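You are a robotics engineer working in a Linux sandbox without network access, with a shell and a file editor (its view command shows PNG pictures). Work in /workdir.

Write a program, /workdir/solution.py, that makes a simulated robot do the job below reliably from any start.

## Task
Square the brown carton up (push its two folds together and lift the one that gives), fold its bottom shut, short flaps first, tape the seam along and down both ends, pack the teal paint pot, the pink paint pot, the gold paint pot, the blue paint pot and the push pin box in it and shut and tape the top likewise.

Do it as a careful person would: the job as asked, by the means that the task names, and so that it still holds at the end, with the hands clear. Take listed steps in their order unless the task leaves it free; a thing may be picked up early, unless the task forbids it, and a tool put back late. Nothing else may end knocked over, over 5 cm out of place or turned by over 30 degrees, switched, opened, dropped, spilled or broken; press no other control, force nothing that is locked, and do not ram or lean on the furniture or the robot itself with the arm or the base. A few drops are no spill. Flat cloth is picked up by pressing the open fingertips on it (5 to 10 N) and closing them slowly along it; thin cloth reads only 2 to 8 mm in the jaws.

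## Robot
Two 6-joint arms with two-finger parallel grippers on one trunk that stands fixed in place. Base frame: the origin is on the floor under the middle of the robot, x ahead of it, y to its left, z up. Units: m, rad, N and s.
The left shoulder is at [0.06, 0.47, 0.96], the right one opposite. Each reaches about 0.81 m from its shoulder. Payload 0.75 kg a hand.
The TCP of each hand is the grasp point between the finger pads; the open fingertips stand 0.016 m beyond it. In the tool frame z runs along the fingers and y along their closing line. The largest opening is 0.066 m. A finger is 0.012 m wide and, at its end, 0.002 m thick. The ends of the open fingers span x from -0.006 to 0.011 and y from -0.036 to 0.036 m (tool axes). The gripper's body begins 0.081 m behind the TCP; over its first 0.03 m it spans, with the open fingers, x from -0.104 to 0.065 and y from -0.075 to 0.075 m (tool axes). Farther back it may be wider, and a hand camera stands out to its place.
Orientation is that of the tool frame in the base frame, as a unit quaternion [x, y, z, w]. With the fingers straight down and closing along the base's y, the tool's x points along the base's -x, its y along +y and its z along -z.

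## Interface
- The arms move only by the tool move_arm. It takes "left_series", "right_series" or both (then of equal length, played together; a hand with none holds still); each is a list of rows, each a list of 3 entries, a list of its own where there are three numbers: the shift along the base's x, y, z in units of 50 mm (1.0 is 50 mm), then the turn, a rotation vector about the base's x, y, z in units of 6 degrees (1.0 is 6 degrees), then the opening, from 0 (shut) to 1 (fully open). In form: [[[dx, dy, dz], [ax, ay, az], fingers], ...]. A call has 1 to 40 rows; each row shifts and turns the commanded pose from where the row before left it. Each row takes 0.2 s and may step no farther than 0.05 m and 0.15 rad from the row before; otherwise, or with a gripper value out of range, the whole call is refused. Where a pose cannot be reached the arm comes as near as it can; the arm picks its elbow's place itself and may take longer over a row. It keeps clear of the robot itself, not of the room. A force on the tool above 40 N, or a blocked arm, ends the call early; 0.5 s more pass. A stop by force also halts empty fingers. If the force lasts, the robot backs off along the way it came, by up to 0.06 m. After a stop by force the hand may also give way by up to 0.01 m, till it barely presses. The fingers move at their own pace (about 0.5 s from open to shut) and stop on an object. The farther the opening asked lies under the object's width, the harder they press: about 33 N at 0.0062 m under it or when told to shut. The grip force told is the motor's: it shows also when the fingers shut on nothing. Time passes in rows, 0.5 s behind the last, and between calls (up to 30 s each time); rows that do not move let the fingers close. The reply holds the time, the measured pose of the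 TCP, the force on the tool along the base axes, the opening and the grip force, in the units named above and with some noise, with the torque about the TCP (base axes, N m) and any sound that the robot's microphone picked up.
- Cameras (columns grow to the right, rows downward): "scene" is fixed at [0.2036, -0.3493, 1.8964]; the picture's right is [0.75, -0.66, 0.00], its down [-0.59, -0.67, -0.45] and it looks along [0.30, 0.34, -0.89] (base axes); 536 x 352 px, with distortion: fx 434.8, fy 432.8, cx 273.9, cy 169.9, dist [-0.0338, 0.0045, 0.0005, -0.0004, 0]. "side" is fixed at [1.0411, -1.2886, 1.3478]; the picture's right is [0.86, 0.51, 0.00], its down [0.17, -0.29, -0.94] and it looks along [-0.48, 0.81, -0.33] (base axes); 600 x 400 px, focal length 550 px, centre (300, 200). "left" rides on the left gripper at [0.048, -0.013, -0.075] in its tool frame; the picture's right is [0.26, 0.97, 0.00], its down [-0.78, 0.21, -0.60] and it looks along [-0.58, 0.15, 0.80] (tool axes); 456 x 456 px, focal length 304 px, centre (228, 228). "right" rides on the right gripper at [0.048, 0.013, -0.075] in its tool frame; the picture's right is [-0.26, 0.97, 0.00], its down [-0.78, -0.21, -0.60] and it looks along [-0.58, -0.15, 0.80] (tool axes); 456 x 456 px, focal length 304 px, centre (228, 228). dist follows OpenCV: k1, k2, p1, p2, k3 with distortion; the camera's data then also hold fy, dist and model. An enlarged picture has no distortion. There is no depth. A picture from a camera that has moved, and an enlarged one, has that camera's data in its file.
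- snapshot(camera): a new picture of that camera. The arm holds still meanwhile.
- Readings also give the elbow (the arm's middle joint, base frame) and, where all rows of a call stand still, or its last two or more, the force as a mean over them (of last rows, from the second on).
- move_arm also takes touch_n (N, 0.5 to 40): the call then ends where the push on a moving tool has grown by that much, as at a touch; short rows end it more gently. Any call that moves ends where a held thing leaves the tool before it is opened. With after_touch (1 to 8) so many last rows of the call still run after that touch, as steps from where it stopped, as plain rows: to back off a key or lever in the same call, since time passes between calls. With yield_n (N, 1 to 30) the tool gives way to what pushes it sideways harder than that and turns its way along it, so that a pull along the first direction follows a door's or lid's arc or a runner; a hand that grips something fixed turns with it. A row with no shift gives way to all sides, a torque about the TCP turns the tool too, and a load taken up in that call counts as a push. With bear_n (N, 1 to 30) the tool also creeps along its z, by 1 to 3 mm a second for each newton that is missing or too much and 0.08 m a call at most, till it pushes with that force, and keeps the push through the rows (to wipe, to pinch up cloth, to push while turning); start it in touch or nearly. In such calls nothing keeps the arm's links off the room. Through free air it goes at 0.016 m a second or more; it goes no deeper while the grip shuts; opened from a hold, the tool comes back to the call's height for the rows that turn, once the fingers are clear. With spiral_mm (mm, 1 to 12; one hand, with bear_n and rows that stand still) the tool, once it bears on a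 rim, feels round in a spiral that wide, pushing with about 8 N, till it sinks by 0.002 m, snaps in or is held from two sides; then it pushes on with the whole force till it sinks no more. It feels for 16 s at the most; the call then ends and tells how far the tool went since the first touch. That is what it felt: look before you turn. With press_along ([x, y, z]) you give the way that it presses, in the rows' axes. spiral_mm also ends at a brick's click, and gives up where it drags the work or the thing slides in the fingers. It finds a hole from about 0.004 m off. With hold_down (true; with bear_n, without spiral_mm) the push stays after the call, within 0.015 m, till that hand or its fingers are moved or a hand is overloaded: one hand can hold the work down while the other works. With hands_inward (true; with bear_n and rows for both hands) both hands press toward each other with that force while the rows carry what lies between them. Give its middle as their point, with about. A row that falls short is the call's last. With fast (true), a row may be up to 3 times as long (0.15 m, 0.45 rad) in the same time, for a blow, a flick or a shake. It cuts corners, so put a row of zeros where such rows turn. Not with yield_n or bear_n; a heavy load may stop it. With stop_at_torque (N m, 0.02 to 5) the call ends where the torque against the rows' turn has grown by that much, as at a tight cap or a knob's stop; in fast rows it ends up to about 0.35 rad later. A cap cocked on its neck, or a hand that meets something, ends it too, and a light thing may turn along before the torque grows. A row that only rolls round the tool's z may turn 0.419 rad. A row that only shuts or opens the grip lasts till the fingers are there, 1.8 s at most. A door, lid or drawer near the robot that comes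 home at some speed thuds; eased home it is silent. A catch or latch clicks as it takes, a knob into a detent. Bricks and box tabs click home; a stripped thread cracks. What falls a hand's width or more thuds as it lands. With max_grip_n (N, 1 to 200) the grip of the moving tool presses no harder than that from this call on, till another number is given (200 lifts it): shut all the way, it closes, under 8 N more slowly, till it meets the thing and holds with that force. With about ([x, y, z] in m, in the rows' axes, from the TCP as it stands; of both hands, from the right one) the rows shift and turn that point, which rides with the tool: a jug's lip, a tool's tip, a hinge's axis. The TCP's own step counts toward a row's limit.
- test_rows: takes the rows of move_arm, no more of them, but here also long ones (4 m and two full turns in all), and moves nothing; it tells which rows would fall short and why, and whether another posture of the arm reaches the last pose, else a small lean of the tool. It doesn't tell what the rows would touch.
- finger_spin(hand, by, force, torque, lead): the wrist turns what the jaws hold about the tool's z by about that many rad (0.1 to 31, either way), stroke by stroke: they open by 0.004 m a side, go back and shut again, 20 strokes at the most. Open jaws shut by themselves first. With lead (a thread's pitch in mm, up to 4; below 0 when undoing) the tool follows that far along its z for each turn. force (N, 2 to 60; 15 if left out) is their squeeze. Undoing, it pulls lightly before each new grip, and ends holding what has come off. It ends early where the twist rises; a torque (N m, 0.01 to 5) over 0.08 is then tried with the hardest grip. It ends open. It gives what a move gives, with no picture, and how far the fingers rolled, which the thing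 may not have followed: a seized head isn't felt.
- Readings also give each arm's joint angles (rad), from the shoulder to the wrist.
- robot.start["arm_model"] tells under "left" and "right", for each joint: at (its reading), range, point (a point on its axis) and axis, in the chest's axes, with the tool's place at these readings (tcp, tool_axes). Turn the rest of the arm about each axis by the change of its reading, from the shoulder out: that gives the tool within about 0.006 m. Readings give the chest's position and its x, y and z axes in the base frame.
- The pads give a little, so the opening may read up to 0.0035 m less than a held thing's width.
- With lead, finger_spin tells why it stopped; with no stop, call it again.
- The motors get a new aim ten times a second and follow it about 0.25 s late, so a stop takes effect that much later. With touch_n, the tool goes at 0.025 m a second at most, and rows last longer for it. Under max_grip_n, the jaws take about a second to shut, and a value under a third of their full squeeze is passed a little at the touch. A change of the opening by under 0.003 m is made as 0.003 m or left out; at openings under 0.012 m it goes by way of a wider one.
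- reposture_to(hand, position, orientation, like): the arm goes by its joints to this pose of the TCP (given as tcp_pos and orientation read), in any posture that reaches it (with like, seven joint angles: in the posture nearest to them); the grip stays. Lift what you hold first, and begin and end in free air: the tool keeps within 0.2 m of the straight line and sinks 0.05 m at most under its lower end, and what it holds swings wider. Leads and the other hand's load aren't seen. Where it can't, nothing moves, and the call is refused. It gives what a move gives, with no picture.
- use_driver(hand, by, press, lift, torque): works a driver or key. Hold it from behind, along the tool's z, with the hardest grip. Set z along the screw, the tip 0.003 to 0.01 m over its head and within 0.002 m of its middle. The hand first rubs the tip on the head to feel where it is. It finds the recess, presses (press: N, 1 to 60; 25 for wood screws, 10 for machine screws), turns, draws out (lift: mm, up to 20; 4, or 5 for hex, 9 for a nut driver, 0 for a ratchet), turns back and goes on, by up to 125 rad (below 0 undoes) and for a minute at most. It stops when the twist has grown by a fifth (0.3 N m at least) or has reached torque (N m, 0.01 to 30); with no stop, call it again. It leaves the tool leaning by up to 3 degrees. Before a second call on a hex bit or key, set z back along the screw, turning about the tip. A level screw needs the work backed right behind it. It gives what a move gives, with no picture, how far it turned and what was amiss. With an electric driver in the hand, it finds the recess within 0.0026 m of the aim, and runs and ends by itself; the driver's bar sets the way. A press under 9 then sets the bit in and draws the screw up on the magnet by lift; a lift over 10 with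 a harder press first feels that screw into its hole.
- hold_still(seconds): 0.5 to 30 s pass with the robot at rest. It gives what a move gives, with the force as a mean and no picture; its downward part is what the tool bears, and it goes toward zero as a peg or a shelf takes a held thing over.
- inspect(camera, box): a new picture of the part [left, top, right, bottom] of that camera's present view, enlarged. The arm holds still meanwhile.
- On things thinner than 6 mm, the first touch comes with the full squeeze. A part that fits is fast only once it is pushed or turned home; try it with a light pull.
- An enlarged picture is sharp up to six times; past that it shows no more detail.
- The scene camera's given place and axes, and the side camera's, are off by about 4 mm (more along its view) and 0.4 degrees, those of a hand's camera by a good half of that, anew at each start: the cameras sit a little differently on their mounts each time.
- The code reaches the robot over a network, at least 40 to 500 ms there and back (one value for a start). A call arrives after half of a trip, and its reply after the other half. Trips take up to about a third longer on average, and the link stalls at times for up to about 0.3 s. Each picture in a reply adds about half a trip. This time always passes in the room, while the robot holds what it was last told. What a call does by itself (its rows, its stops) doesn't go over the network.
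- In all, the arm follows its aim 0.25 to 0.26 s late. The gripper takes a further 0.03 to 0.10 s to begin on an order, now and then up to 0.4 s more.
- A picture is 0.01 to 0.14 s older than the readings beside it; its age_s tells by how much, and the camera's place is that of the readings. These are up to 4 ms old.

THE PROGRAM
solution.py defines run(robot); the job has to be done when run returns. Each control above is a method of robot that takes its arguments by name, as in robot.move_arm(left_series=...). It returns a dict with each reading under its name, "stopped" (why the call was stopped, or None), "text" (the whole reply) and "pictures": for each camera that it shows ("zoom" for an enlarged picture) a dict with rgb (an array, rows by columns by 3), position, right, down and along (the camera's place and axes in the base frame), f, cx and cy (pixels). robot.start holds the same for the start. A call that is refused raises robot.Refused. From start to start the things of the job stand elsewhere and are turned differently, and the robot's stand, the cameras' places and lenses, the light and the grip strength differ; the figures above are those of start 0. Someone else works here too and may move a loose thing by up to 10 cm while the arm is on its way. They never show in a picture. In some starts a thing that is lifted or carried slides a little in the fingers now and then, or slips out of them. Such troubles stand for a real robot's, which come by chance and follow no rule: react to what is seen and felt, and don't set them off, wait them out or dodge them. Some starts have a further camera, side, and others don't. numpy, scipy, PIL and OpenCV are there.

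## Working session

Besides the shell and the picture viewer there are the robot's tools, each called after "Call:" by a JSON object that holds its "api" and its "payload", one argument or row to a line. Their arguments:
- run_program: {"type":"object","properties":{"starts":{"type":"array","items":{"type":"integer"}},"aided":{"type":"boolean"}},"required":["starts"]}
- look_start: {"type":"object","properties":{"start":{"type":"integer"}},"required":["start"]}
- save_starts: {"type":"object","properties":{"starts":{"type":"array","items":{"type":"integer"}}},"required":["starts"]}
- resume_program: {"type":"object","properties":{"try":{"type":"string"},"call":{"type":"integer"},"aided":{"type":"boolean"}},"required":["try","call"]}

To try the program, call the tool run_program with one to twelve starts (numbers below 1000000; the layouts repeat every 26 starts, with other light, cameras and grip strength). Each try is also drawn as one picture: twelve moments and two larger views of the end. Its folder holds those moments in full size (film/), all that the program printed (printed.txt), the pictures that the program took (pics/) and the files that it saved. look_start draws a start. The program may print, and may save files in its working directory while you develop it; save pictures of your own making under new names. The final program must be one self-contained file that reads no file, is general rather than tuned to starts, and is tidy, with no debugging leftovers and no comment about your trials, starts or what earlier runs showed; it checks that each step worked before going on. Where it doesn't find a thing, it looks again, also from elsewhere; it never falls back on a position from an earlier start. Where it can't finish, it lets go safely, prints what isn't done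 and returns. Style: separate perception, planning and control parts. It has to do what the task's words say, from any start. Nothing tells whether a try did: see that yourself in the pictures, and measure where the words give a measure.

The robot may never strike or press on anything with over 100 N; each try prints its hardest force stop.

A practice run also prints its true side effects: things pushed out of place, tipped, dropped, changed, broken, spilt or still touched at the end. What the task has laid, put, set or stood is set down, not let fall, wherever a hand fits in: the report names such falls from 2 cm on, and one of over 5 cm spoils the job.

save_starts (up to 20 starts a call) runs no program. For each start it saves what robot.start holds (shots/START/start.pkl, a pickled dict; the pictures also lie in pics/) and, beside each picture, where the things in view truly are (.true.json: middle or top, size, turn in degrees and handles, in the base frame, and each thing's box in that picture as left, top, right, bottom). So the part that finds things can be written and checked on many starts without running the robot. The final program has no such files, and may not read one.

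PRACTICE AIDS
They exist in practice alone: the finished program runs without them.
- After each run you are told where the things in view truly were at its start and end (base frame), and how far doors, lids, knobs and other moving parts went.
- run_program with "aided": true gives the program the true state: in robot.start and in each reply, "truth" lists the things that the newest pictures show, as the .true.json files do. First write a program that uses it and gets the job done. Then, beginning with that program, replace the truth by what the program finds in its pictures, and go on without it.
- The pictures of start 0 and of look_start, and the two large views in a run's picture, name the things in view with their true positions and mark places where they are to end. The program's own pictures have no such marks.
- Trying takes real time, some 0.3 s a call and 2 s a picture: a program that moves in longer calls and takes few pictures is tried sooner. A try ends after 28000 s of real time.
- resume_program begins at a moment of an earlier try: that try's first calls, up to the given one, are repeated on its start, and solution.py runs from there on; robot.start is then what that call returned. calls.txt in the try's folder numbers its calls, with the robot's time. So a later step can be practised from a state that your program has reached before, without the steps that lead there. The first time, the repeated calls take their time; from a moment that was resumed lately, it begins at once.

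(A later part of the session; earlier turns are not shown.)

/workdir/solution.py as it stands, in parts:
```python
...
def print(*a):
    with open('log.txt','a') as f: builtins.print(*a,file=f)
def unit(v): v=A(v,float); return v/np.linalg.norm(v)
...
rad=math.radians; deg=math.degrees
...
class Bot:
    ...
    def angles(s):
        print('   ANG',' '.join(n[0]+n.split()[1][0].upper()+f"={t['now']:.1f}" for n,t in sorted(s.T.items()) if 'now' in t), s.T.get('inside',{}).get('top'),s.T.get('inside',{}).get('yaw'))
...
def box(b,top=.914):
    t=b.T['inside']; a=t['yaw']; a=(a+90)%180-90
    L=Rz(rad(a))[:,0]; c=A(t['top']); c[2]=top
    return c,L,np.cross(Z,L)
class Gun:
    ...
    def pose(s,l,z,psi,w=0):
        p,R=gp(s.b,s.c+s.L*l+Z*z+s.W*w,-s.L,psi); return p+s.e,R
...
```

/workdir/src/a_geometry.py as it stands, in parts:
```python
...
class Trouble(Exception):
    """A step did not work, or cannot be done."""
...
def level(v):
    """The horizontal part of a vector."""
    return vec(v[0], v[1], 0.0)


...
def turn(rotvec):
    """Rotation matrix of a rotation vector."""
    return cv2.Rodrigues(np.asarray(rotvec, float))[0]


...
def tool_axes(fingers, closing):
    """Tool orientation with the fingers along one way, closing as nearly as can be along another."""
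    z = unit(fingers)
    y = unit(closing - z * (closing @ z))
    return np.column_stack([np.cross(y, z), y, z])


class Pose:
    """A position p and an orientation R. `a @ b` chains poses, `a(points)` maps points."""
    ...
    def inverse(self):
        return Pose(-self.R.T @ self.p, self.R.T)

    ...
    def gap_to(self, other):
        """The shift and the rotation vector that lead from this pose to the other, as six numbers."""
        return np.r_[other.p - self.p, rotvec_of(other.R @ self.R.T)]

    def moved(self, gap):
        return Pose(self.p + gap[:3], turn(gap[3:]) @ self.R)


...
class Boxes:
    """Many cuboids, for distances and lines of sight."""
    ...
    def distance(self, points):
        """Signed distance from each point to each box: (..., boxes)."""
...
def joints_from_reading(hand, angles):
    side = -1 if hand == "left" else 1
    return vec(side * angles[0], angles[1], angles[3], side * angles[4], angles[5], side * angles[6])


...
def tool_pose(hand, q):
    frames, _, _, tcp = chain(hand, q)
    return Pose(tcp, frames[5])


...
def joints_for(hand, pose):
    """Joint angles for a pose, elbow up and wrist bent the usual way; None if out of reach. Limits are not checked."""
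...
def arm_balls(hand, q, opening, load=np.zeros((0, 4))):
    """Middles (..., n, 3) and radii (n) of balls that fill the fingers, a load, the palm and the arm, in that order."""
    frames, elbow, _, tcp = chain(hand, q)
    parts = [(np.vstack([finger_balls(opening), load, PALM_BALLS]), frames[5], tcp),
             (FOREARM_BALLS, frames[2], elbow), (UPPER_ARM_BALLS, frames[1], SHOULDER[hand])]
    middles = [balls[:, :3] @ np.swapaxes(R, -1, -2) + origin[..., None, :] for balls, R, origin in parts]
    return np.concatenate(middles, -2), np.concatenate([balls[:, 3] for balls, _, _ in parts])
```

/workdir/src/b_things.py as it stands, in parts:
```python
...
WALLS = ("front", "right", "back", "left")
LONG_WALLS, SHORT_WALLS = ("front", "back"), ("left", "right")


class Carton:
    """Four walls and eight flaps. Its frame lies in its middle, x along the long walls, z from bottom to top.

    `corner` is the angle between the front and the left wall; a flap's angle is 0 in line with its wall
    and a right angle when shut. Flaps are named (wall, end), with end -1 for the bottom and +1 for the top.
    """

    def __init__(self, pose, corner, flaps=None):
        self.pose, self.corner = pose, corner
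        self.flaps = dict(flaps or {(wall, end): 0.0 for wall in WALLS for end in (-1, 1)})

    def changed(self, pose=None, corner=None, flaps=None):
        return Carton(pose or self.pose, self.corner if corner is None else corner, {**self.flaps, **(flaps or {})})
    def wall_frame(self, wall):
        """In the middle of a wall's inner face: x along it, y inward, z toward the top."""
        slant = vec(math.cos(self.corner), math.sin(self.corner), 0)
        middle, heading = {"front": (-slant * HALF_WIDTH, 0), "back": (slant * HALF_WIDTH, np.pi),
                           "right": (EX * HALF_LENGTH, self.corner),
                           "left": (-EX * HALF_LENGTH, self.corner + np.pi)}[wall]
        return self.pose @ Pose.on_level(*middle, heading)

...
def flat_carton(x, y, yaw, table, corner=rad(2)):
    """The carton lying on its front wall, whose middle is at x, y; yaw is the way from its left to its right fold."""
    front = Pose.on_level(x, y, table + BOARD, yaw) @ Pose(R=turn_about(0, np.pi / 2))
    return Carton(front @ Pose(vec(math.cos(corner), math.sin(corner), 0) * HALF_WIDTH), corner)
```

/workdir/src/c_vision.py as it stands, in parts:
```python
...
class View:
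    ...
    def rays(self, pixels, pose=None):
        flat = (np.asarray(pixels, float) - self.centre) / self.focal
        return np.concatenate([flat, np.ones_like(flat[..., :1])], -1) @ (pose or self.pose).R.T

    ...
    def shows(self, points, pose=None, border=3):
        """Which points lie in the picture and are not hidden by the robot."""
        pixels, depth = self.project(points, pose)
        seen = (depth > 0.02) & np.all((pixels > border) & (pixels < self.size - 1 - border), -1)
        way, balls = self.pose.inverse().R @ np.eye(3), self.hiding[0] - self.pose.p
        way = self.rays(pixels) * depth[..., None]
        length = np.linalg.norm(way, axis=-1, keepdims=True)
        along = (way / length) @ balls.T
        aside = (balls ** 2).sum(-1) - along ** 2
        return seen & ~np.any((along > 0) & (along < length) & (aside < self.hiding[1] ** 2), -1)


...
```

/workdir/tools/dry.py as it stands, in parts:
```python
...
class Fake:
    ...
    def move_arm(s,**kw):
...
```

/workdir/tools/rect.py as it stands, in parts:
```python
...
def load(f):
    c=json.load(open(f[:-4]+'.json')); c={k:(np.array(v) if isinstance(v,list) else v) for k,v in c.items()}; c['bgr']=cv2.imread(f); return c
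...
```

View /workdir/view/m.png

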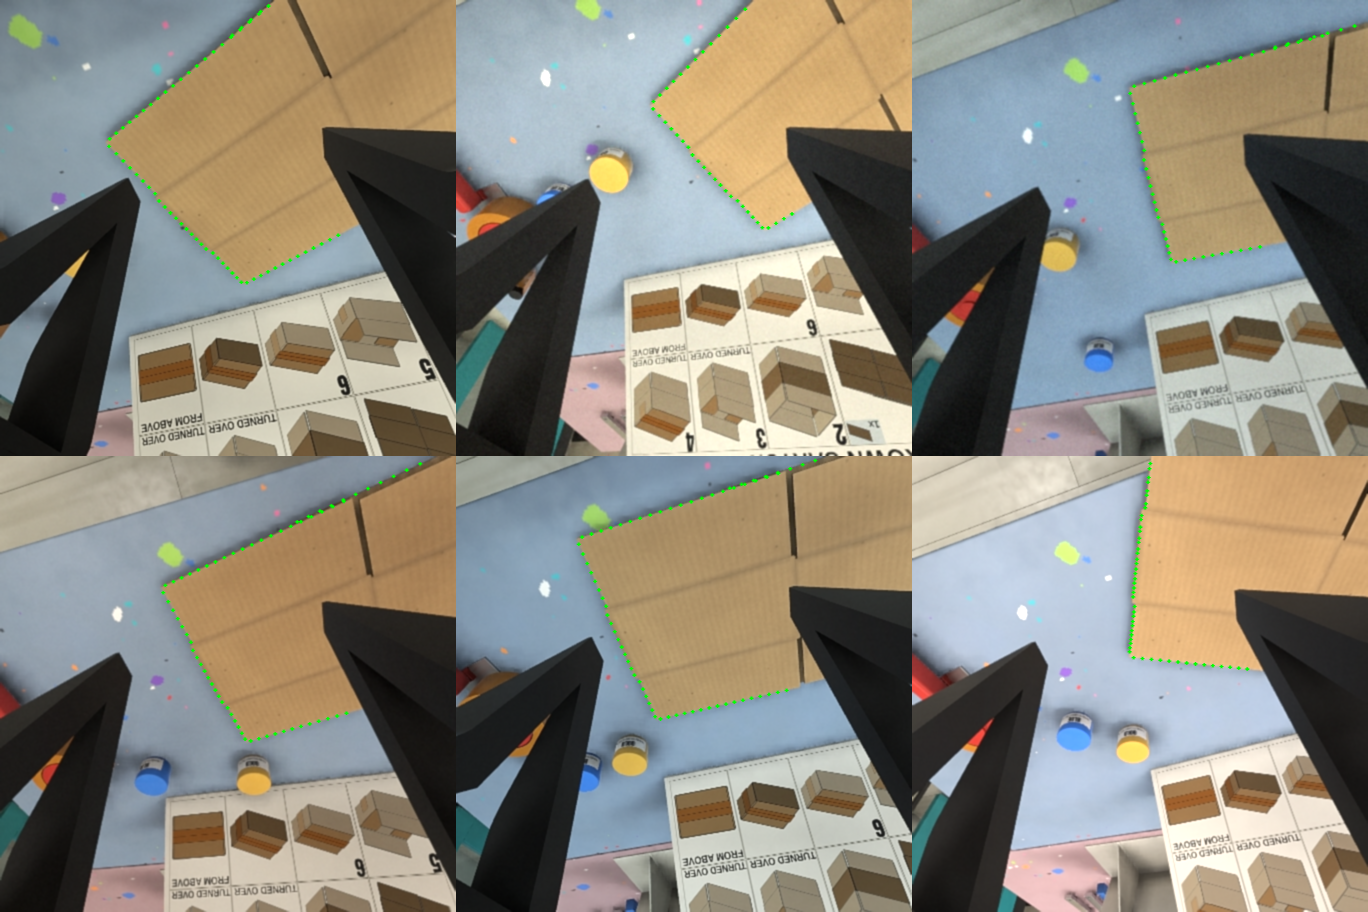

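```bash
cd /workdir && python3 - <<'EOF'
s=open('src/b_things.py').read()
s=s.replace('z from bottom to top.','z from top to bottom.').replace('Flaps are named (wall, end), with end -1 for the bottom and +1 for the top.','Flaps are named (wall, end), the end being BOTTOM or TOP.').replace('z toward the top','z toward the bottom')
s=s.replace('LONG_WALLS, SHORT_WALLS = ("front", "back"), ("left", "right")','LONG_WALLS, SHORT_WALLS = ("front", "back"), ("left", "right")\nBOTTOM, TOP = 1, -1')
open('src/b_things.py','w').write(s)
s=open('src/c_vision.py').read()
s=s.replace('''        way, balls = self.pose.inverse().R @ np.eye(3), self.hiding[0] - self.pose.p
        way = self.rays(pixels) * depth[..., None]
''','''        way, balls = self.rays(pixels) * depth[..., None], self.hiding[0] - self.pose.p
''')
open('src/c_vision.py','w').write(s)
EOF
cat > src/e_planning.py <<'EOF'


# ======================================================================================
# Planning: where an arm may go
# ======================================================================================

NO_LOAD = np.zeros((0, 4))
SAFE_LOW = np.maximum(JOINT_LOW + 0.04, (-2.0, -1.5, 0.5, -3.1, 0.25, -3.1))
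SAFE_HIGH = np.minimum(JOINT_HIGH - 0.04, (2.0, 1.2, 2.75, 3.1, 2.2, 3.1))


def joint_margin(q):
    """How far the joints keep inside their range and from the stretched arm and the straight wrist."""
    return np.minimum(q - SAFE_LOW, SAFE_HIGH - q).min(-1)


def joint_track(hand, poses):
    """Joint angles along a row of poses, or None where the arm cannot follow it in one sweep."""
    track = [joints_for(hand, pose) for pose in poses]
    if any(q is None for q in track):
        return None
    track = np.array(track)
    if joint_margin(track).min() < 0 or np.abs(np.diff(track, axis=0)).max(initial=0) > 2.5:
        return None
    return track


def between(start, end, step=0.02, step_angle=0.1):
    """Poses on the straight way from one pose (left out) to another."""
    gap = start.gap_to(end)
    count = max(1, math.ceil(max(np.linalg.norm(gap[:3]) / step, np.linalg.norm(gap[3:]) / step_angle) - 1e-6))
    return [start.moved(gap * (i + 1) / count) for i in range(count)]


def through(poses, step=0.02, step_angle=0.1):
    """Poses on the straight ways through a row of poses."""
    return [poses[0]] + [p for a, b in zip(poses, poses[1:]) for p in between(a, b, step, step_angle)]


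def ball_gap(one, other):
    """The least distance between two sets of balls (middles, radii); the middles may have leading axes."""
    squares = ((one[0] ** 2).sum(-1)[..., :, None] + (other[0] ** 2).sum(-1)[..., None, :]
               - 2 * one[0] @ np.swapaxes(other[0], -1, -2))
    return (np.sqrt(np.maximum(squares, 0)) - one[1][:, None] - other[1]).min((-1, -2))


class Room:
    """What one arm, with its opening and its load, has to keep clear of."""

    def __init__(self, hand, opening, boxes, other_arm=None, load=NO_LOAD):
        self.hand, self.opening, self.load, self.other_arm = hand, opening, load, other_arm
        self.boxes = Boxes(boxes)

    def balls(self, q):
        return arm_balls(self.hand, q, self.opening, self.load)

    def clearance(self, q, touching=()):
        """The least gap at each set of joint angles. Fingers and load may meet the boxes named in `touching`."""
        middles, radii = self.balls(q)
        gaps = self.boxes.distance(middles) - radii[:, None]
        allowed = np.array([box.name in touching for box in self.boxes.list], bool)
        gaps[..., :FINGER_BALLS + len(self.load), allowed] = np.inf
        least = gaps.min((-1, -2))
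        hand = FINGER_BALLS + len(self.load) + len(PALM_BALLS)
        own_arm = middles[..., hand + len(FOREARM_BALLS):, :], radii[hand + len(FOREARM_BALLS):]
        least = np.minimum(least, ball_gap((middles[..., :hand, :], radii[:hand]), own_arm))
        if self.other_arm is not None:
            least = np.minimum(least, ball_gap((middles, radii), self.other_arm) - 0.005)
        return least


class Route:
    """A search for a clear way between two sets of joint angles."""

    WEIGHT = vec(1.0, 1.0, 0.8, 0.45, 0.45, 0.3)

    def __init__(self, room, start, goal, margin=0.035):
        self.room, self.start, self.goal, self.margin = room, start, goal, margin
        self.ends = [(q, float(room.clearance(q)) - 0.002) for q in (start, goal)]
        self.random = np.random.default_rng(0)

    def span(self, a, b):
        return np.linalg.norm((a - b) * self.WEIGHT, axis=-1)

    def is_clear(self, a, b):
        """Near the two ends less than the full margin will do, as they may lie close to things."""
        q = np.linspace(a, b, int(self.span(a, b) / 0.035) + 2)
        needed = np.minimum.reduce([np.full(len(q), self.margin)] + [gap + 0.06 * self.span(q, end) for end, gap in self.ends])
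        return all(np.all(self.room.clearance(q[k::3]) >= needed[k::3]) for k in range(min(3, len(q))))

    def find(self):
        if self.is_clear(self.start, self.goal):
            return [self.start, self.goal]
        trees = [[(self.start, None)], [(self.goal, None)]]
        low = np.maximum(np.minimum(self.start, self.goal) - 0.7, SAFE_LOW)
        high = np.minimum(np.maximum(self.start, self.goal) + 0.7, SAFE_HIGH)
        for attempt in range(1500):
            growing, waiting = trees[attempt % 2], trees[1 - attempt % 2]
            if not self.grow(growing, self.random.uniform(low, high), self.random.uniform(0.08, 0.5)):
                continue
            if self.grow(waiting, growing[-1][0], np.inf):
                return self.shortened(self.branch(trees[0])[::-1] + self.branch(trees[1])[1:])
        raise Trouble(f"no clear way for the {self.room.hand} arm")

    def grow(self, tree, toward, longest):
        spans = self.span(np.array([q for q, _ in tree]), toward)
        near = int(spans.argmin())
        q = tree[near][0] + (toward - tree[near][0]) * min(1, longest / max(spans[near], 1e-9))
        clear = self.is_clear(tree[near][0], q)
        if clear:
            tree.append((q, near))
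        return clear

    @staticmethod
    def branch(tree):
        out, at = [], len(tree) - 1
        while at is not None:
            out.append(tree[at][0])
            at = tree[at][1]
        return out

    def shortened(self, way):
        for _ in range(2):
            way = [way[0]] + [q for a, b in zip(way, way[1:]) for q in np.linspace(a, b, 4)[1:]]
            short, at = [way[0]], 0
            while at < len(way) - 1:
                at = next((k for k in range(len(way) - 1, at + 1, -1) if self.is_clear(way[at], way[k])), at + 1)
                short.append(way[at])
            way = short[::-1]
        return way
EOF
cat > dev/c1.py <<'EOF'
import pickle
def run(robot):
    st=robot.start; rng=np.random.default_rng(1); D=[]
    t=[x for x in st['truth'] if x['name']=='brown carton']
    t=t[0] if t else {'centre':[.43,.025,.742],'yaw':-90}
    C=flat_carton(*t['centre'][:2],rad(t['yaw']),.74); mid=C.pose.p
    boxes=[DECK,Box.between('table',Pose(),(.2,-.7,.6),(.9,.7,.80)),Box.between('leaf',Pose(),(.62,-.2,.7),(.9,.35,1.02))]
    q={h:joints_from_reading(h,st[h+'_joint angles']) for h in HANDS}
    aim={h:tool_pose(h,q[h]) for h in HANDS}
    last={}
    def go(h,goal):
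        o='left' if h=='right' else 'right'
        way=Route(Room(h,.066,boxes,arm_balls(o,q[o],.066)),q[h],goal).find()
        ps=[]
        for a,b in zip(way,way[1:]): ps+=[tool_pose(h,x) for x in np.linspace(a,b,int(np.abs(a-b).max()/.06)+2)[1:]]
        ps=through([aim[h]]+ps,.045,.14)[1:]; ps+=[ps[-1]]*2
        for k in range(0,len(ps),40):
            rows=[]
            for p in ps[k:k+40]:
                g=aim[h].gap_to(p); rows.append([(g[:3]/.05).tolist(),(g[3:]/rad(6)).tolist(),1.0]); aim[h]=p
            r=robot.move_arm(**{h+'_series':rows})
            if r['stopped'] or any('out of' in k for k in r): print('STOP',r['text']); raise SystemExit
        last['d']=np.sign(way[-1]-way[-2]); q[h]=goal; return r
    park={'left':joints_for('left',Pose((.3,.6,1.05),tool_axes(-UP,EY))),'right':joints_for('right',Pose((.3,-.6,1.05),tool_axes(-UP,EY)))}
    for h in HANDS: go(h,park[h])
    D.append(('scene',robot.inspect(camera='scene',box=[0,0,536,352])['pictures']['zoom']))
    for h in HANDS:
        P=st['pictures'][h]; cam=Pose(P['position'],np.c_[P['right'],P['down'],P['along']])
        mount=Pose(st[h+'_tcp_pos'],Rotation.from_quat(st[h+'_orientation']).as_matrix()).inverse()@cam
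        n=0
        while n<30:
            z=unit(-UP+level(rng.normal(size=3))*.55); R=tool_axes(z,rng.normal(size=3))
            c=Pose(mid-z*rng.uniform(.33,.42),R@turn((-.33,0,0)))
            T=c@mount.inverse(); g=joints_for(h,T)
            if g is None or joint_margin(g)<.05 or Room(h,.066,boxes).clearance(g)<.04: continue
            r=go(h,g); n+=1
            P=robot.snapshot(camera=h)['pictures'][h]
            D.append((h,P,{k:v for k,v in r.items() if k.startswith(h)},g,last['d']))
        go(h,park[h])
    pickle.dump((t,D),open('calib.pkl','wb'))
EOF
cat src/a_*.py src/b_*.py src/e_*.py dev/c1.py > solution.py; cat > /tmp/t4.py <<'EOF'
import runpy,pickle,os,time
G=runpy.run_path('/workdir/solution.py'); os.chdir('/tmp')
st=pickle.load(open('/workdir/shots/20/start.pkl','rb')); st['truth']=[]; st['pictures']['zoom']=0
class F:
    start=st
    def __getattr__(s,n): return lambda **k: st
t=time.time(); G['run'](F()); print('ok',time.time()-t)
EOF
python3 /tmp/t4.py
```

```text
ok 0.4708292484283447
```

Call:
{"api": "run_program", "payload": {
  "starts": [20,14,15],
  "aided": true
}}

```text
start 20: the program ran to its end; ended at 617 s after 158 calls; force stops 0; side effects: none; picture: runs/067_start20/film.png
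truly, at the start (base frame, m): brown carton middle [0.43, 0.025, 0.742], turned -90.0 degrees; teal paint pot middle [0.59, 0.215, 0.76], turned -79.0 degrees; brown carton inside top [0.388, 0.025, 0.818], turned -90.0 degrees; pink paint pot middle [0.57, 0.3, 0.76], turned -76.0 degrees; gold paint pot middle [0.605, -0.285, 0.76], turned -99.0 degrees; blue paint pot middle [0.62, -0.37, 0.76], turned -103.0 degrees; push pin box middle [0.45, 0.28, 0.757], turned -87.0 degrees; brown carton back bottom flap middle [0.344, -0.125, 0.751], turned to 0.0 degrees (shut 90.0, open 0.0); brown carton back wall middle [0.43, -0.125, 0.751], turned to 178.0 degrees (shut 90.0, open 0.0); brown carton front bottom flap middle [0.344, 0.025, 0.742], turned to 0.0 degrees (shut 90.0, open 0.0); brown carton left bottom flap middle [0.348, 0.055, 0.748], turned to 0.0 degrees (shut 90.0, open 0.0); brown carton back top flap middle [0.516, -0.125, 0.751], turned to 0.0 degrees (shut 90.0, open 0.0); brown carton left wall middle [0.43, 0.055, 0.748], turned to 2.0 degrees (shut 90.0, open 0.0); brown carton front top flap middle [0.516, 0.025, 0.742], turned to 0.0 degrees (shut 90.0, open 0.0); brown carton left top flap middle [0.512, 0.055, 0.748], turned to 0.0 degrees (shut 90.0, open 0.0); red tape gun middle [0.442, -0.421, 0.769], turned 10.0 degrees
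truly, at the end (base frame, m): brown carton middle [0.43, 0.025, 0.742], turned -90.0 degrees; teal paint pot middle [0.59, 0.215, 0.76], turned -79.0 degrees; brown carton inside top [0.388, 0.025, 0.818], turned -90.0 degrees; pink paint pot middle [0.57, 0.3, 0.76], turned -76.0 degrees; gold paint pot middle [0.605, -0.285, 0.76], turned -99.0 degrees; blue paint pot middle [0.62, -0.37, 0.76], turned -103.0 degrees; push pin box middle [0.45, 0.28, 0.757], turned -87.0 degrees; red tape gun middle [0.442, -0.421, 0.769], turned 10.0 degrees
truly, parts that move: brown carton back bottom flap turns from 90 (shut) to 0 (open) degrees: 0 at the start, 0 to 0 on the way, 0 at the end; brown carton back wall turns from 90 (shut) to 0 (open) degrees: 178 at the start, 178 to 178 on the way, 178 at the end; brown carton front bottom flap turns from 90 (shut) to 0 (open) degrees: 0 at the start, 0 to 0 on the way, 0 at the end; brown carton left bottom flap turns from 90 (shut) to 0 (open) degrees: 0 at the start, 0 to 0 on the way, 0 at the end; brown carton back top flap turns from 90 (shut) to 0 (open) degrees: 0 at the start, 0 to 0 on the way, 0 at the end; brown carton left wall turns from 90 (shut) to 0 (open) degrees: 2 at the start, 2 to 2 on the way, 2 at the end; brown carton front top flap turns from 90 (shut) to 0 (open) degrees: 0 at the start, 0 to 0 on the way, 0 at the end; brown carton left top flap turns from 90 (shut) to 0 (open) degrees: 0 at the start, 0 to 0 on the way, 0 at the end

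start 14: the program ran to its end; ended at 576 s after 158 calls; force stops 0; side effects: none; picture: runs/067_start14/film.png
truly, at the start (base frame, m): brown carton middle [0.43, 0.025, 0.742], turned -90.0 degrees; teal paint pot middle [0.59, 0.215, 0.76], turned -79.0 degrees; brown carton inside top [0.388, 0.025, 0.818], turned -90.0 degrees; pink paint pot middle [0.57, 0.3, 0.76], turned -76.0 degrees; gold paint pot middle [0.605, -0.285, 0.76], turned -99.0 degrees; blue paint pot middle [0.62, -0.37, 0.76], turned -103.0 degrees; push pin box middle [0.45, 0.28, 0.757], turned -87.0 degrees; brown carton back bottom flap middle [0.344, -0.125, 0.751], turned to 0.0 degrees (shut 90.0, open 0.0); brown carton right bottom flap middle [0.348, -0.155, 0.744], turned to -0.0 degrees (shut 90.0, open 0.0); brown carton back wall middle [0.43, -0.125, 0.751], turned to 178.0 degrees (shut 90.0, open 0.0); brown carton right wall middle [0.43, -0.155, 0.744], turned to 2.0 degrees (shut 90.0, open 0.0); brown carton front bottom flap middle [0.344, 0.025, 0.742], turned to 0.0 degrees (shut 90.0, open 0.0); brown carton left bottom flap middle [0.348, 0.055, 0.748], turned to 0.0 degrees (shut 90.0, open 0.0); brown carton back top flap middle [0.516, -0.125, 0.751], turned to 0.0 degrees (shut 90.0, open 0.0); brown carton right top flap middle [0.512, -0.155, 0.744], turned to -0.0 degrees (shut 90.0, open 0.0); brown carton left wall middle [0.43, 0.055, 0.748], turned to 2.0 degrees (shut 90.0, open 0.0)
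truly, at the end (base frame, m): teal paint pot middle [0.59, 0.215, 0.76], turned -79.0 degrees; brown carton inside top [0.388, 0.025, 0.818], turned -90.0 degrees; pink paint pot middle [0.57, 0.3, 0.76], turned -76.0 degrees; gold paint pot middle [0.605, -0.285, 0.76], turned -99.0 degrees; blue paint pot middle [0.62, -0.37, 0.76], turned -103.0 degrees; push pin box middle [0.45, 0.28, 0.757], turned -87.0 degrees; red tape gun middle [0.442, -0.421, 0.769], turned 10.0 degrees
truly, parts that move: brown carton back bottom flap turns from 90 (shut) to 0 (open) degrees: 0 at the start, 0 to 0 on the way, 0 at the end; brown carton right bottom flap turns from 90 (shut) to 0 (open) degrees: -0 at the start, -0 to -0 on the way, -0 at the end; brown carton back wall turns from 90 (shut) to 0 (open) degrees: 178 at the start, 178 to 178 on the way, 178 at the end; brown carton right wall turns from 90 (shut) to 0 (open) degrees: 2 at the start, 2 to 2 on the way, 2 at the end; brown carton front bottom flap turns from 90 (shut) to 0 (open) degrees: 0 at the start, 0 to 0 on the way, 0 at the end; brown carton left bottom flap turns from 90 (shut) to 0 (open) degrees: 0 at the start, 0 to 0 on the way, 0 at the end; brown carton back top flap turns from 90 (shut) to 0 (open) degrees: 0 at the start, 0 to 0 on the way, 0 at the end; brown carton right top flap turns from 90 (shut) to 0 (open) degrees: -0 at the start, -0 to -0 on the way, -0 at the end

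start 15: the program ran to its end; ended at 574 s after 158 calls; force stops 0; side effects: none; picture: runs/067_start15/film.png
truly, at the start (base frame, m): brown carton middle [0.43, 0.025, 0.742], turned -90.0 degrees; teal paint pot middle [0.59, 0.215, 0.76], turned -79.0 degrees; brown carton inside top [0.388, 0.025, 0.818], turned -90.0 degrees; pink paint pot middle [0.57, 0.3, 0.76], turned -76.0 degrees; gold paint pot middle [0.605, -0.285, 0.76], turned -99.0 degrees; blue paint pot middle [0.62, -0.37, 0.76], turned -103.0 degrees; push pin box middle [0.45, 0.28, 0.757], turned -87.0 degrees; brown carton left bottom flap middle [0.348, 0.055, 0.748], turned to 0.0 degrees (shut 90.0, open 0.0); brown carton left wall middle [0.43, 0.055, 0.748], turned to 2.0 degrees (shut 90.0, open 0.0); brown carton front bottom flap middle [0.344, 0.025, 0.742], turned to 0.0 degrees (shut 90.0, open 0.0); brown carton left top flap middle [0.512, 0.055, 0.748], turned to 0.0 degrees (shut 90.0, open 0.0); brown carton front top flap middle [0.516, 0.025, 0.742], turned to 0.0 degrees (shut 90.0, open 0.0); brown carton back bottom flap middle [0.344, -0.125, 0.751], turned to 0.0 degrees (shut 90.0, open 0.0); brown carton back wall middle [0.43, -0.125, 0.751], turned to 178.0 degrees (shut 90.0, open 0.0); brown carton back top flap middle [0.516, -0.125, 0.751], turned to 0.0 degrees (shut 90.0, open 0.0)
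truly, at the end (base frame, m): brown carton middle [0.43, 0.025, 0.742], turned -90.0 degrees; teal paint pot middle [0.59, 0.215, 0.76], turned -79.0 degrees; brown carton inside top [0.388, 0.025, 0.818], turned -90.0 degrees; pink paint pot middle [0.57, 0.3, 0.76], turned -76.0 degrees; gold paint pot middle [0.605, -0.285, 0.76], turned -99.0 degrees; blue paint pot middle [0.62, -0.37, 0.76], turned -103.0 degrees; push pin box middle [0.45, 0.28, 0.757], turned -87.0 degrees; red tape gun middle [0.442, -0.421, 0.769], turned 10.0 degrees
truly, parts that move: brown carton left bottom flap turns from 90 (shut) to 0 (open) degrees: 0 at the start, 0 to 0 on the way, 0 at the end; brown carton left wall turns from 90 (shut) to 0 (open) degrees: 2 at the start, 2 to 2 on the way, 2 at the end; brown carton front bottom flap turns from 90 (shut) to 0 (open) degrees: 0 at the start, 0 to 0 on the way, 0 at the end; brown carton left top flap turns from 90 (shut) to 0 (open) degrees: 0 at the start, 0 to 0 on the way, 0 at the end; brown carton front top flap turns from 90 (shut) to 0 (open) degrees: 0 at the start, 0 to 0 on the way, 0 at the end; brown carton back bottom flap turns from 90 (shut) to 0 (open) degrees: 0 at the start, 0 to 0 on the way, 0 at the end; brown carton back wall turns from 90 (shut) to 0 (open) degrees: 178 at the start, 178 to 178 on the way, 178 at the end; brown carton back top flap turns from 90 (shut) to 0 (open) degrees: 0 at the start, 0 to 0 on the way, 0 at the end
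```

```bash
cd /workdir; ls; ls src dev tools; wc -l src/*; cat src/a_geometry.py
```

```text
__pycache__
dev
pics
runs
shots
solution.py
src
start0
tools
view
dev:
c1.py
e1.py
e10.py
e11.py
e12.py
e13.py
e14.py
e15.py
e16.py
e17.py
e18.py
e19.py
e2.py
e20.py
e21.py
e22.py
e23.py
e24.py
e25.py
e26.py
e27.py
e28.py
e29.py
e3.py
e30.py
e31.py
e32.py
e33.py
e34.py
e35.py
e36.py
e4.py
e5.py
e6.py
e7.py
e8.py
e9.py
lib0.py

src:
a_geometry.py
b_things.py
c_vision.py
e_planning.py

tools:
b.sh
dry.py
dv.py
f.sh
layouts.py
mont.py
r.sh
rect.py
search1.py
stiff.py
z.py
  244 src/a_geometry.py
   58 src/b_things.py
  179 src/c_vision.py
  130 src/e_planning.py
  611 total
import itertools
import math
from math import radians as rad

import cv2
import numpy as np
from scipy.spatial.transform import Rotation

# ======================================================================================
# Geometry
# ======================================================================================

EX, EY, UP = np.eye(3)
HANDS = ("left", "right")


class Trouble(Exception):
    """A step did not work, or cannot be done."""


def vec(*numbers):
    return np.array(numbers, float)


def unit(v):
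    return np.asarray(v, float) / np.linalg.norm(v)


def level(v):
    """The horizontal part of a vector."""
    return vec(v[0], v[1], 0.0)


def wrap(angle):
    return (angle + np.pi) % (2 * np.pi) - np.pi


def turn(rotvec):
    """Rotation matrix of a rotation vector."""
    return cv2.Rodrigues(np.asarray(rotvec, float))[0]


def rotvec_of(matrix):
    return Rotation.from_matrix(matrix).as_rotvec()


def turn_about(axis, angles):
    """Rotation matrices about the x, y or z axis (0, 1, 2) for an array of angles."""
    angles = np.asarray(angles, float)
    i, j = (axis + 1) % 3, (axis + 2) % 3
    out = np.zeros(angles.shape + (3, 3))
    out[..., axis, axis] = 1
    out[..., i, i] = out[..., j, j] = np.cos(angles)
    out[..., j, i] = np.sin(angles)
    out[..., i, j] = -np.sin(angles)
    return out


def tool_axes(fingers, closing):
    """Tool orientation with the fingers along one way, closing as nearly as can be along another."""
    z = unit(fingers)
    y = unit(closing - z * (closing @ z))
    return np.column_stack([np.cross(y, z), y, z])


class Pose:
    """A position p and an orientation R. `a @ b` chains poses, `a(points)` maps points."""

    def __init__(self, p=(0, 0, 0), R=np.eye(3)):
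        self.p, self.R = np.array(p, float), np.array(R, float)

    @staticmethod
    def on_level(x, y, z, yaw):
        return Pose((x, y, z), turn_about(2, yaw))

    @property
    def yaw(self):
        return math.atan2(self.R[1, 0], self.R[0, 0])

    def __matmul__(self, other):
        return Pose(self(other.p), self.R @ other.R)

    def __call__(self, points):
        return np.asarray(points, float) @ self.R.T + self.p

    def inverse(self):
        return Pose(-self.R.T @ self.p, self.R.T)

    def shifted(self, by):
        return Pose(self.p + by, self.R)

    def turned(self, rotvec, about=None):
        about = self.p if about is None else about
        R = turn(rotvec)
        return Pose(about + R @ (self.p - about), R @ self.R)

    def gap_to(self, other):
        """The shift and the rotation vector that lead from this pose to the other, as six numbers."""
        return np.r_[other.p - self.p, rotvec_of(other.R @ self.R.T)]

    def moved(self, gap):
        return Pose(self.p + gap[:3], turn(gap[3:]) @ self.R)


class Box:
    """A cuboid, or the drum round its z axis: the pose of its middle, its half sizes and its colour's name."""

    def __init__(self, name, pose, half, colour=None, drum=False):
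        self.name, self.pose, self.half, self.colour, self.drum = name, pose, np.array(half, float), colour, drum

    @staticmethod
    def between(name, frame, low, high, colour=None, drum=False):
        low, high = np.array(low, float), np.array(high, float)
        return Box(name, Pose(frame((low + high) / 2), frame.R), np.abs(high - low) / 2, colour, drum)


class Boxes:
    """Many cuboids, for distances and lines of sight."""

    def __init__(self, boxes):
        self.list = list(boxes)
        self.p = np.array([b.pose.p for b in self.list]).reshape(-1, 3)
        self.R = np.array([b.pose.R for b in self.list]).reshape(-1, 3, 3)
        self.half = np.array([b.half for b in self.list]).reshape(-1, 3)
        self.drum = np.array([b.drum for b in self.list], bool)

    def local(self, points):
        """The points in each box's own frame: (..., boxes, 3)."""
        flat = points.reshape(-1, 3) @ self.R.transpose(1, 0, 2).reshape(3, -1)
        return flat.reshape(points.shape[:-1] + (-1, 3)) - np.einsum("bi,bij->bj", self.p, self.R)

    def distance(self, points):
        """Signed distance from each point to each box: (..., boxes)."""
        over = np.abs(self.local(points))
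        over[..., self.drum, 0] = np.hypot(over[..., self.drum, 0], over[..., self.drum, 1])
        over[..., self.drum, 1] = -1
        over -= self.half
        outside = np.maximum(over, 0)
        return np.sqrt(np.einsum("...i,...i", outside, outside)) + np.minimum(over.max(-1), 0)

    def pierced(self, eye, points):
        """Where each line from the eye through a point enters each box, as a share of the way (inf: nowhere)."""
        start = self.local(eye)
        way = self.local(points) - start
        way[np.abs(way) < 1e-9] = 1e-9
        a, b = (-self.half - start) / way, (self.half - start) / way
        enter, leave = np.minimum(a, b), np.maximum(a, b)
        from_axis, flat = start[self.drum, :2], way[..., self.drum, :2]
        middle = -(from_axis * flat).sum(-1) / (flat ** 2).sum(-1)
        spare = self.half[self.drum, 0] ** 2 - ((from_axis + middle[..., None] * flat) ** 2).sum(-1)
        chord = np.sqrt(np.maximum(spare, 0) / (flat ** 2).sum(-1))
        enter[..., self.drum, :2], leave[..., self.drum, :2] = (middle - chord)[..., None], (middle + chord)[..., None]
        enter, leave = enter.max(-1), leave.min(-1)
        return np.where((enter < leave) & (leave > 0), enter, np.inf)


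# ======================================================================================
# The robot's build
# ======================================================================================

SHOULDER = {"left": vec(0.06, 0.47, 0.96), "right": vec(0.06, -0.47, 0.96)}
UPPER_ARM, FOREARM, HAND_LENGTH = vec(0.06, 0, 0.30), 0.30, 0.20
JOINT_AXES = (2, 1, 1, 2, 1, 2)
JOINT_LOW = vec(-3.054, -1.815, 0.035, -3.054, -1.832, -3.054)
JOINT_HIGH = vec(3.054, 1.221, 3.106, 3.054, 2.199, 3.054)
FULL_OPENING = 0.066
FINGERTIP = 0.015
DECK = Box.between("deck", Pose(), (-0.35, -0.8, 0.75), (0.18, 0.8, 0.833))


def joints_from_reading(hand, angles):
    side = -1 if hand == "left" else 1
    return vec(side * angles[0], angles[1], angles[3], side * angles[4], angles[5], side * angles[6])


def joints_as_reading(hand, q):
    side = -1 if hand == "left" else 1
    return [float(a) for a in (side * q[0], q[1], 0, q[2], side * q[3], q[4], side * q[5])]


def chain(hand, q):
    """For joint angles (..., 6): the orientation behind each joint, and the elbow, the wrist and the TCP."""
    q = np.asarray(q, float)
    frames = list(itertools.accumulate((turn_about(a, q[..., i]) for i, a in enumerate(JOINT_AXES)), np.matmul))
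    elbow = SHOULDER[hand] + frames[1] @ UPPER_ARM
    wrist = elbow + frames[2][..., 2] * FOREARM
    return frames, elbow, wrist, wrist + frames[5][..., 2] * HAND_LENGTH


def tool_pose(hand, q):
    frames, _, _, tcp = chain(hand, q)
    return Pose(tcp, frames[5])


def jacobian(hand, q):
    """How the TCP shifts and turns with each joint (6 x 6)."""
    frames, elbow, wrist, tcp = chain(hand, q)
    axes = np.array([frame[:, a] for frame, a in zip(frames, JOINT_AXES)])
    pivots = np.array([SHOULDER[hand], SHOULDER[hand], elbow, wrist, wrist, wrist])
    return np.vstack([np.cross(axes, tcp - pivots).T, axes.T])


def joints_for(hand, pose):
    """Joint angles for a pose, elbow up and wrist bent the usual way; None if out of reach. Limits are not checked."""
    x, y, z = pose.p - pose.R[:, 2] * HAND_LENGTH - SHOULDER[hand]
    upper, crank = math.hypot(UPPER_ARM[0], UPPER_ARM[2]), math.atan2(UPPER_ARM[0], UPPER_ARM[2])
    cosine = (x * x + y * y + z * z - upper ** 2 - FOREARM ** 2) / (2 * upper * FOREARM)
    if abs(cosine) > 1:
        return None
    bend = math.acos(cosine)
    waist = math.atan2(y, x)
    lift = math.atan2(math.hypot(x, y), z) - math.atan2(FOREARM * math.sin(bend), upper + FOREARM * cosine)
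    M = (turn_about(2, waist) @ turn_about(1, lift + bend)).T @ pose.R
    return vec(waist, lift - crank, bend + crank, math.atan2(M[1, 2], M[0, 2]),
               math.acos(max(-1.0, min(1.0, M[2, 2]))), math.atan2(M[2, 1], -M[2, 0]))


def finger_balls(opening):
    """Balls (x, y, z, radius) in the tool frame that fill the two fingers; the first six are their ends."""
    balls = []
    for depth in (0.003, 0.012, 0.024, 0.038, 0.054, 0.070, 0.086):
        radius = min(max(0.002, 0.001 + 0.21 * depth), 0.015)
        across = min(0.006 + 0.34 * depth, 0.030) - radius
        for side, x in itertools.product((-1, 1), (-across, 0, across)):
            balls.append((x + 0.002, side * (opening / 2 + radius * 0.8), FINGERTIP - depth, radius))
    return np.array(balls)


FINGER_BALLS = len(finger_balls(0))
PALM_BALLS = np.array(
    [(x, y, -0.093, 0.016) for x in (-0.022, 0.016) for y in np.linspace(-0.062, 0.062, 6)]
    + [(0, 0, -0.128, 0.038), (0, 0, -0.165, 0.036), (0, 0, -0.2, 0.04), (0.048, 0, -0.087, 0.02)]
    + [(-0.088, y, z, 0.026) for y in (-0.007, 0.007) for z in (-0.114, -0.128)] + [(-0.05, 0, -0.14, 0.024)])
UPPER_ARM_BALLS = np.array([(0, 0, z, 0.045) for z in (0.08, 0.15, 0.22, 0.29)] + [(0.06, 0, 0.3, 0.065)])
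FOREARM_BALLS = np.array([(0, 0, z, r) for z, r in ((0.05, 0.05), (0.1, 0.035), (0.15, 0.035), (0.2, 0.046), (0.25, 0.048))])


def arm_balls(hand, q, opening, load=np.zeros((0, 4))):
    """Middles (..., n, 3) and radii (n) of balls that fill the fingers, a load, the palm and the arm, in that order."""
    frames, elbow, _, tcp = chain(hand, q)
    parts = [(np.vstack([finger_balls(opening), load, PALM_BALLS]), frames[5], tcp),
             (FOREARM_BALLS, frames[2], elbow), (UPPER_ARM_BALLS, frames[1], SHOULDER[hand])]
    middles = [balls[:, :3] @ np.swapaxes(R, -1, -2) + origin[..., None, :] for balls, R, origin in parts]
    return np.concatenate(middles, -2), np.concatenate([balls[:, 3] for balls, _, _ in parts])
```

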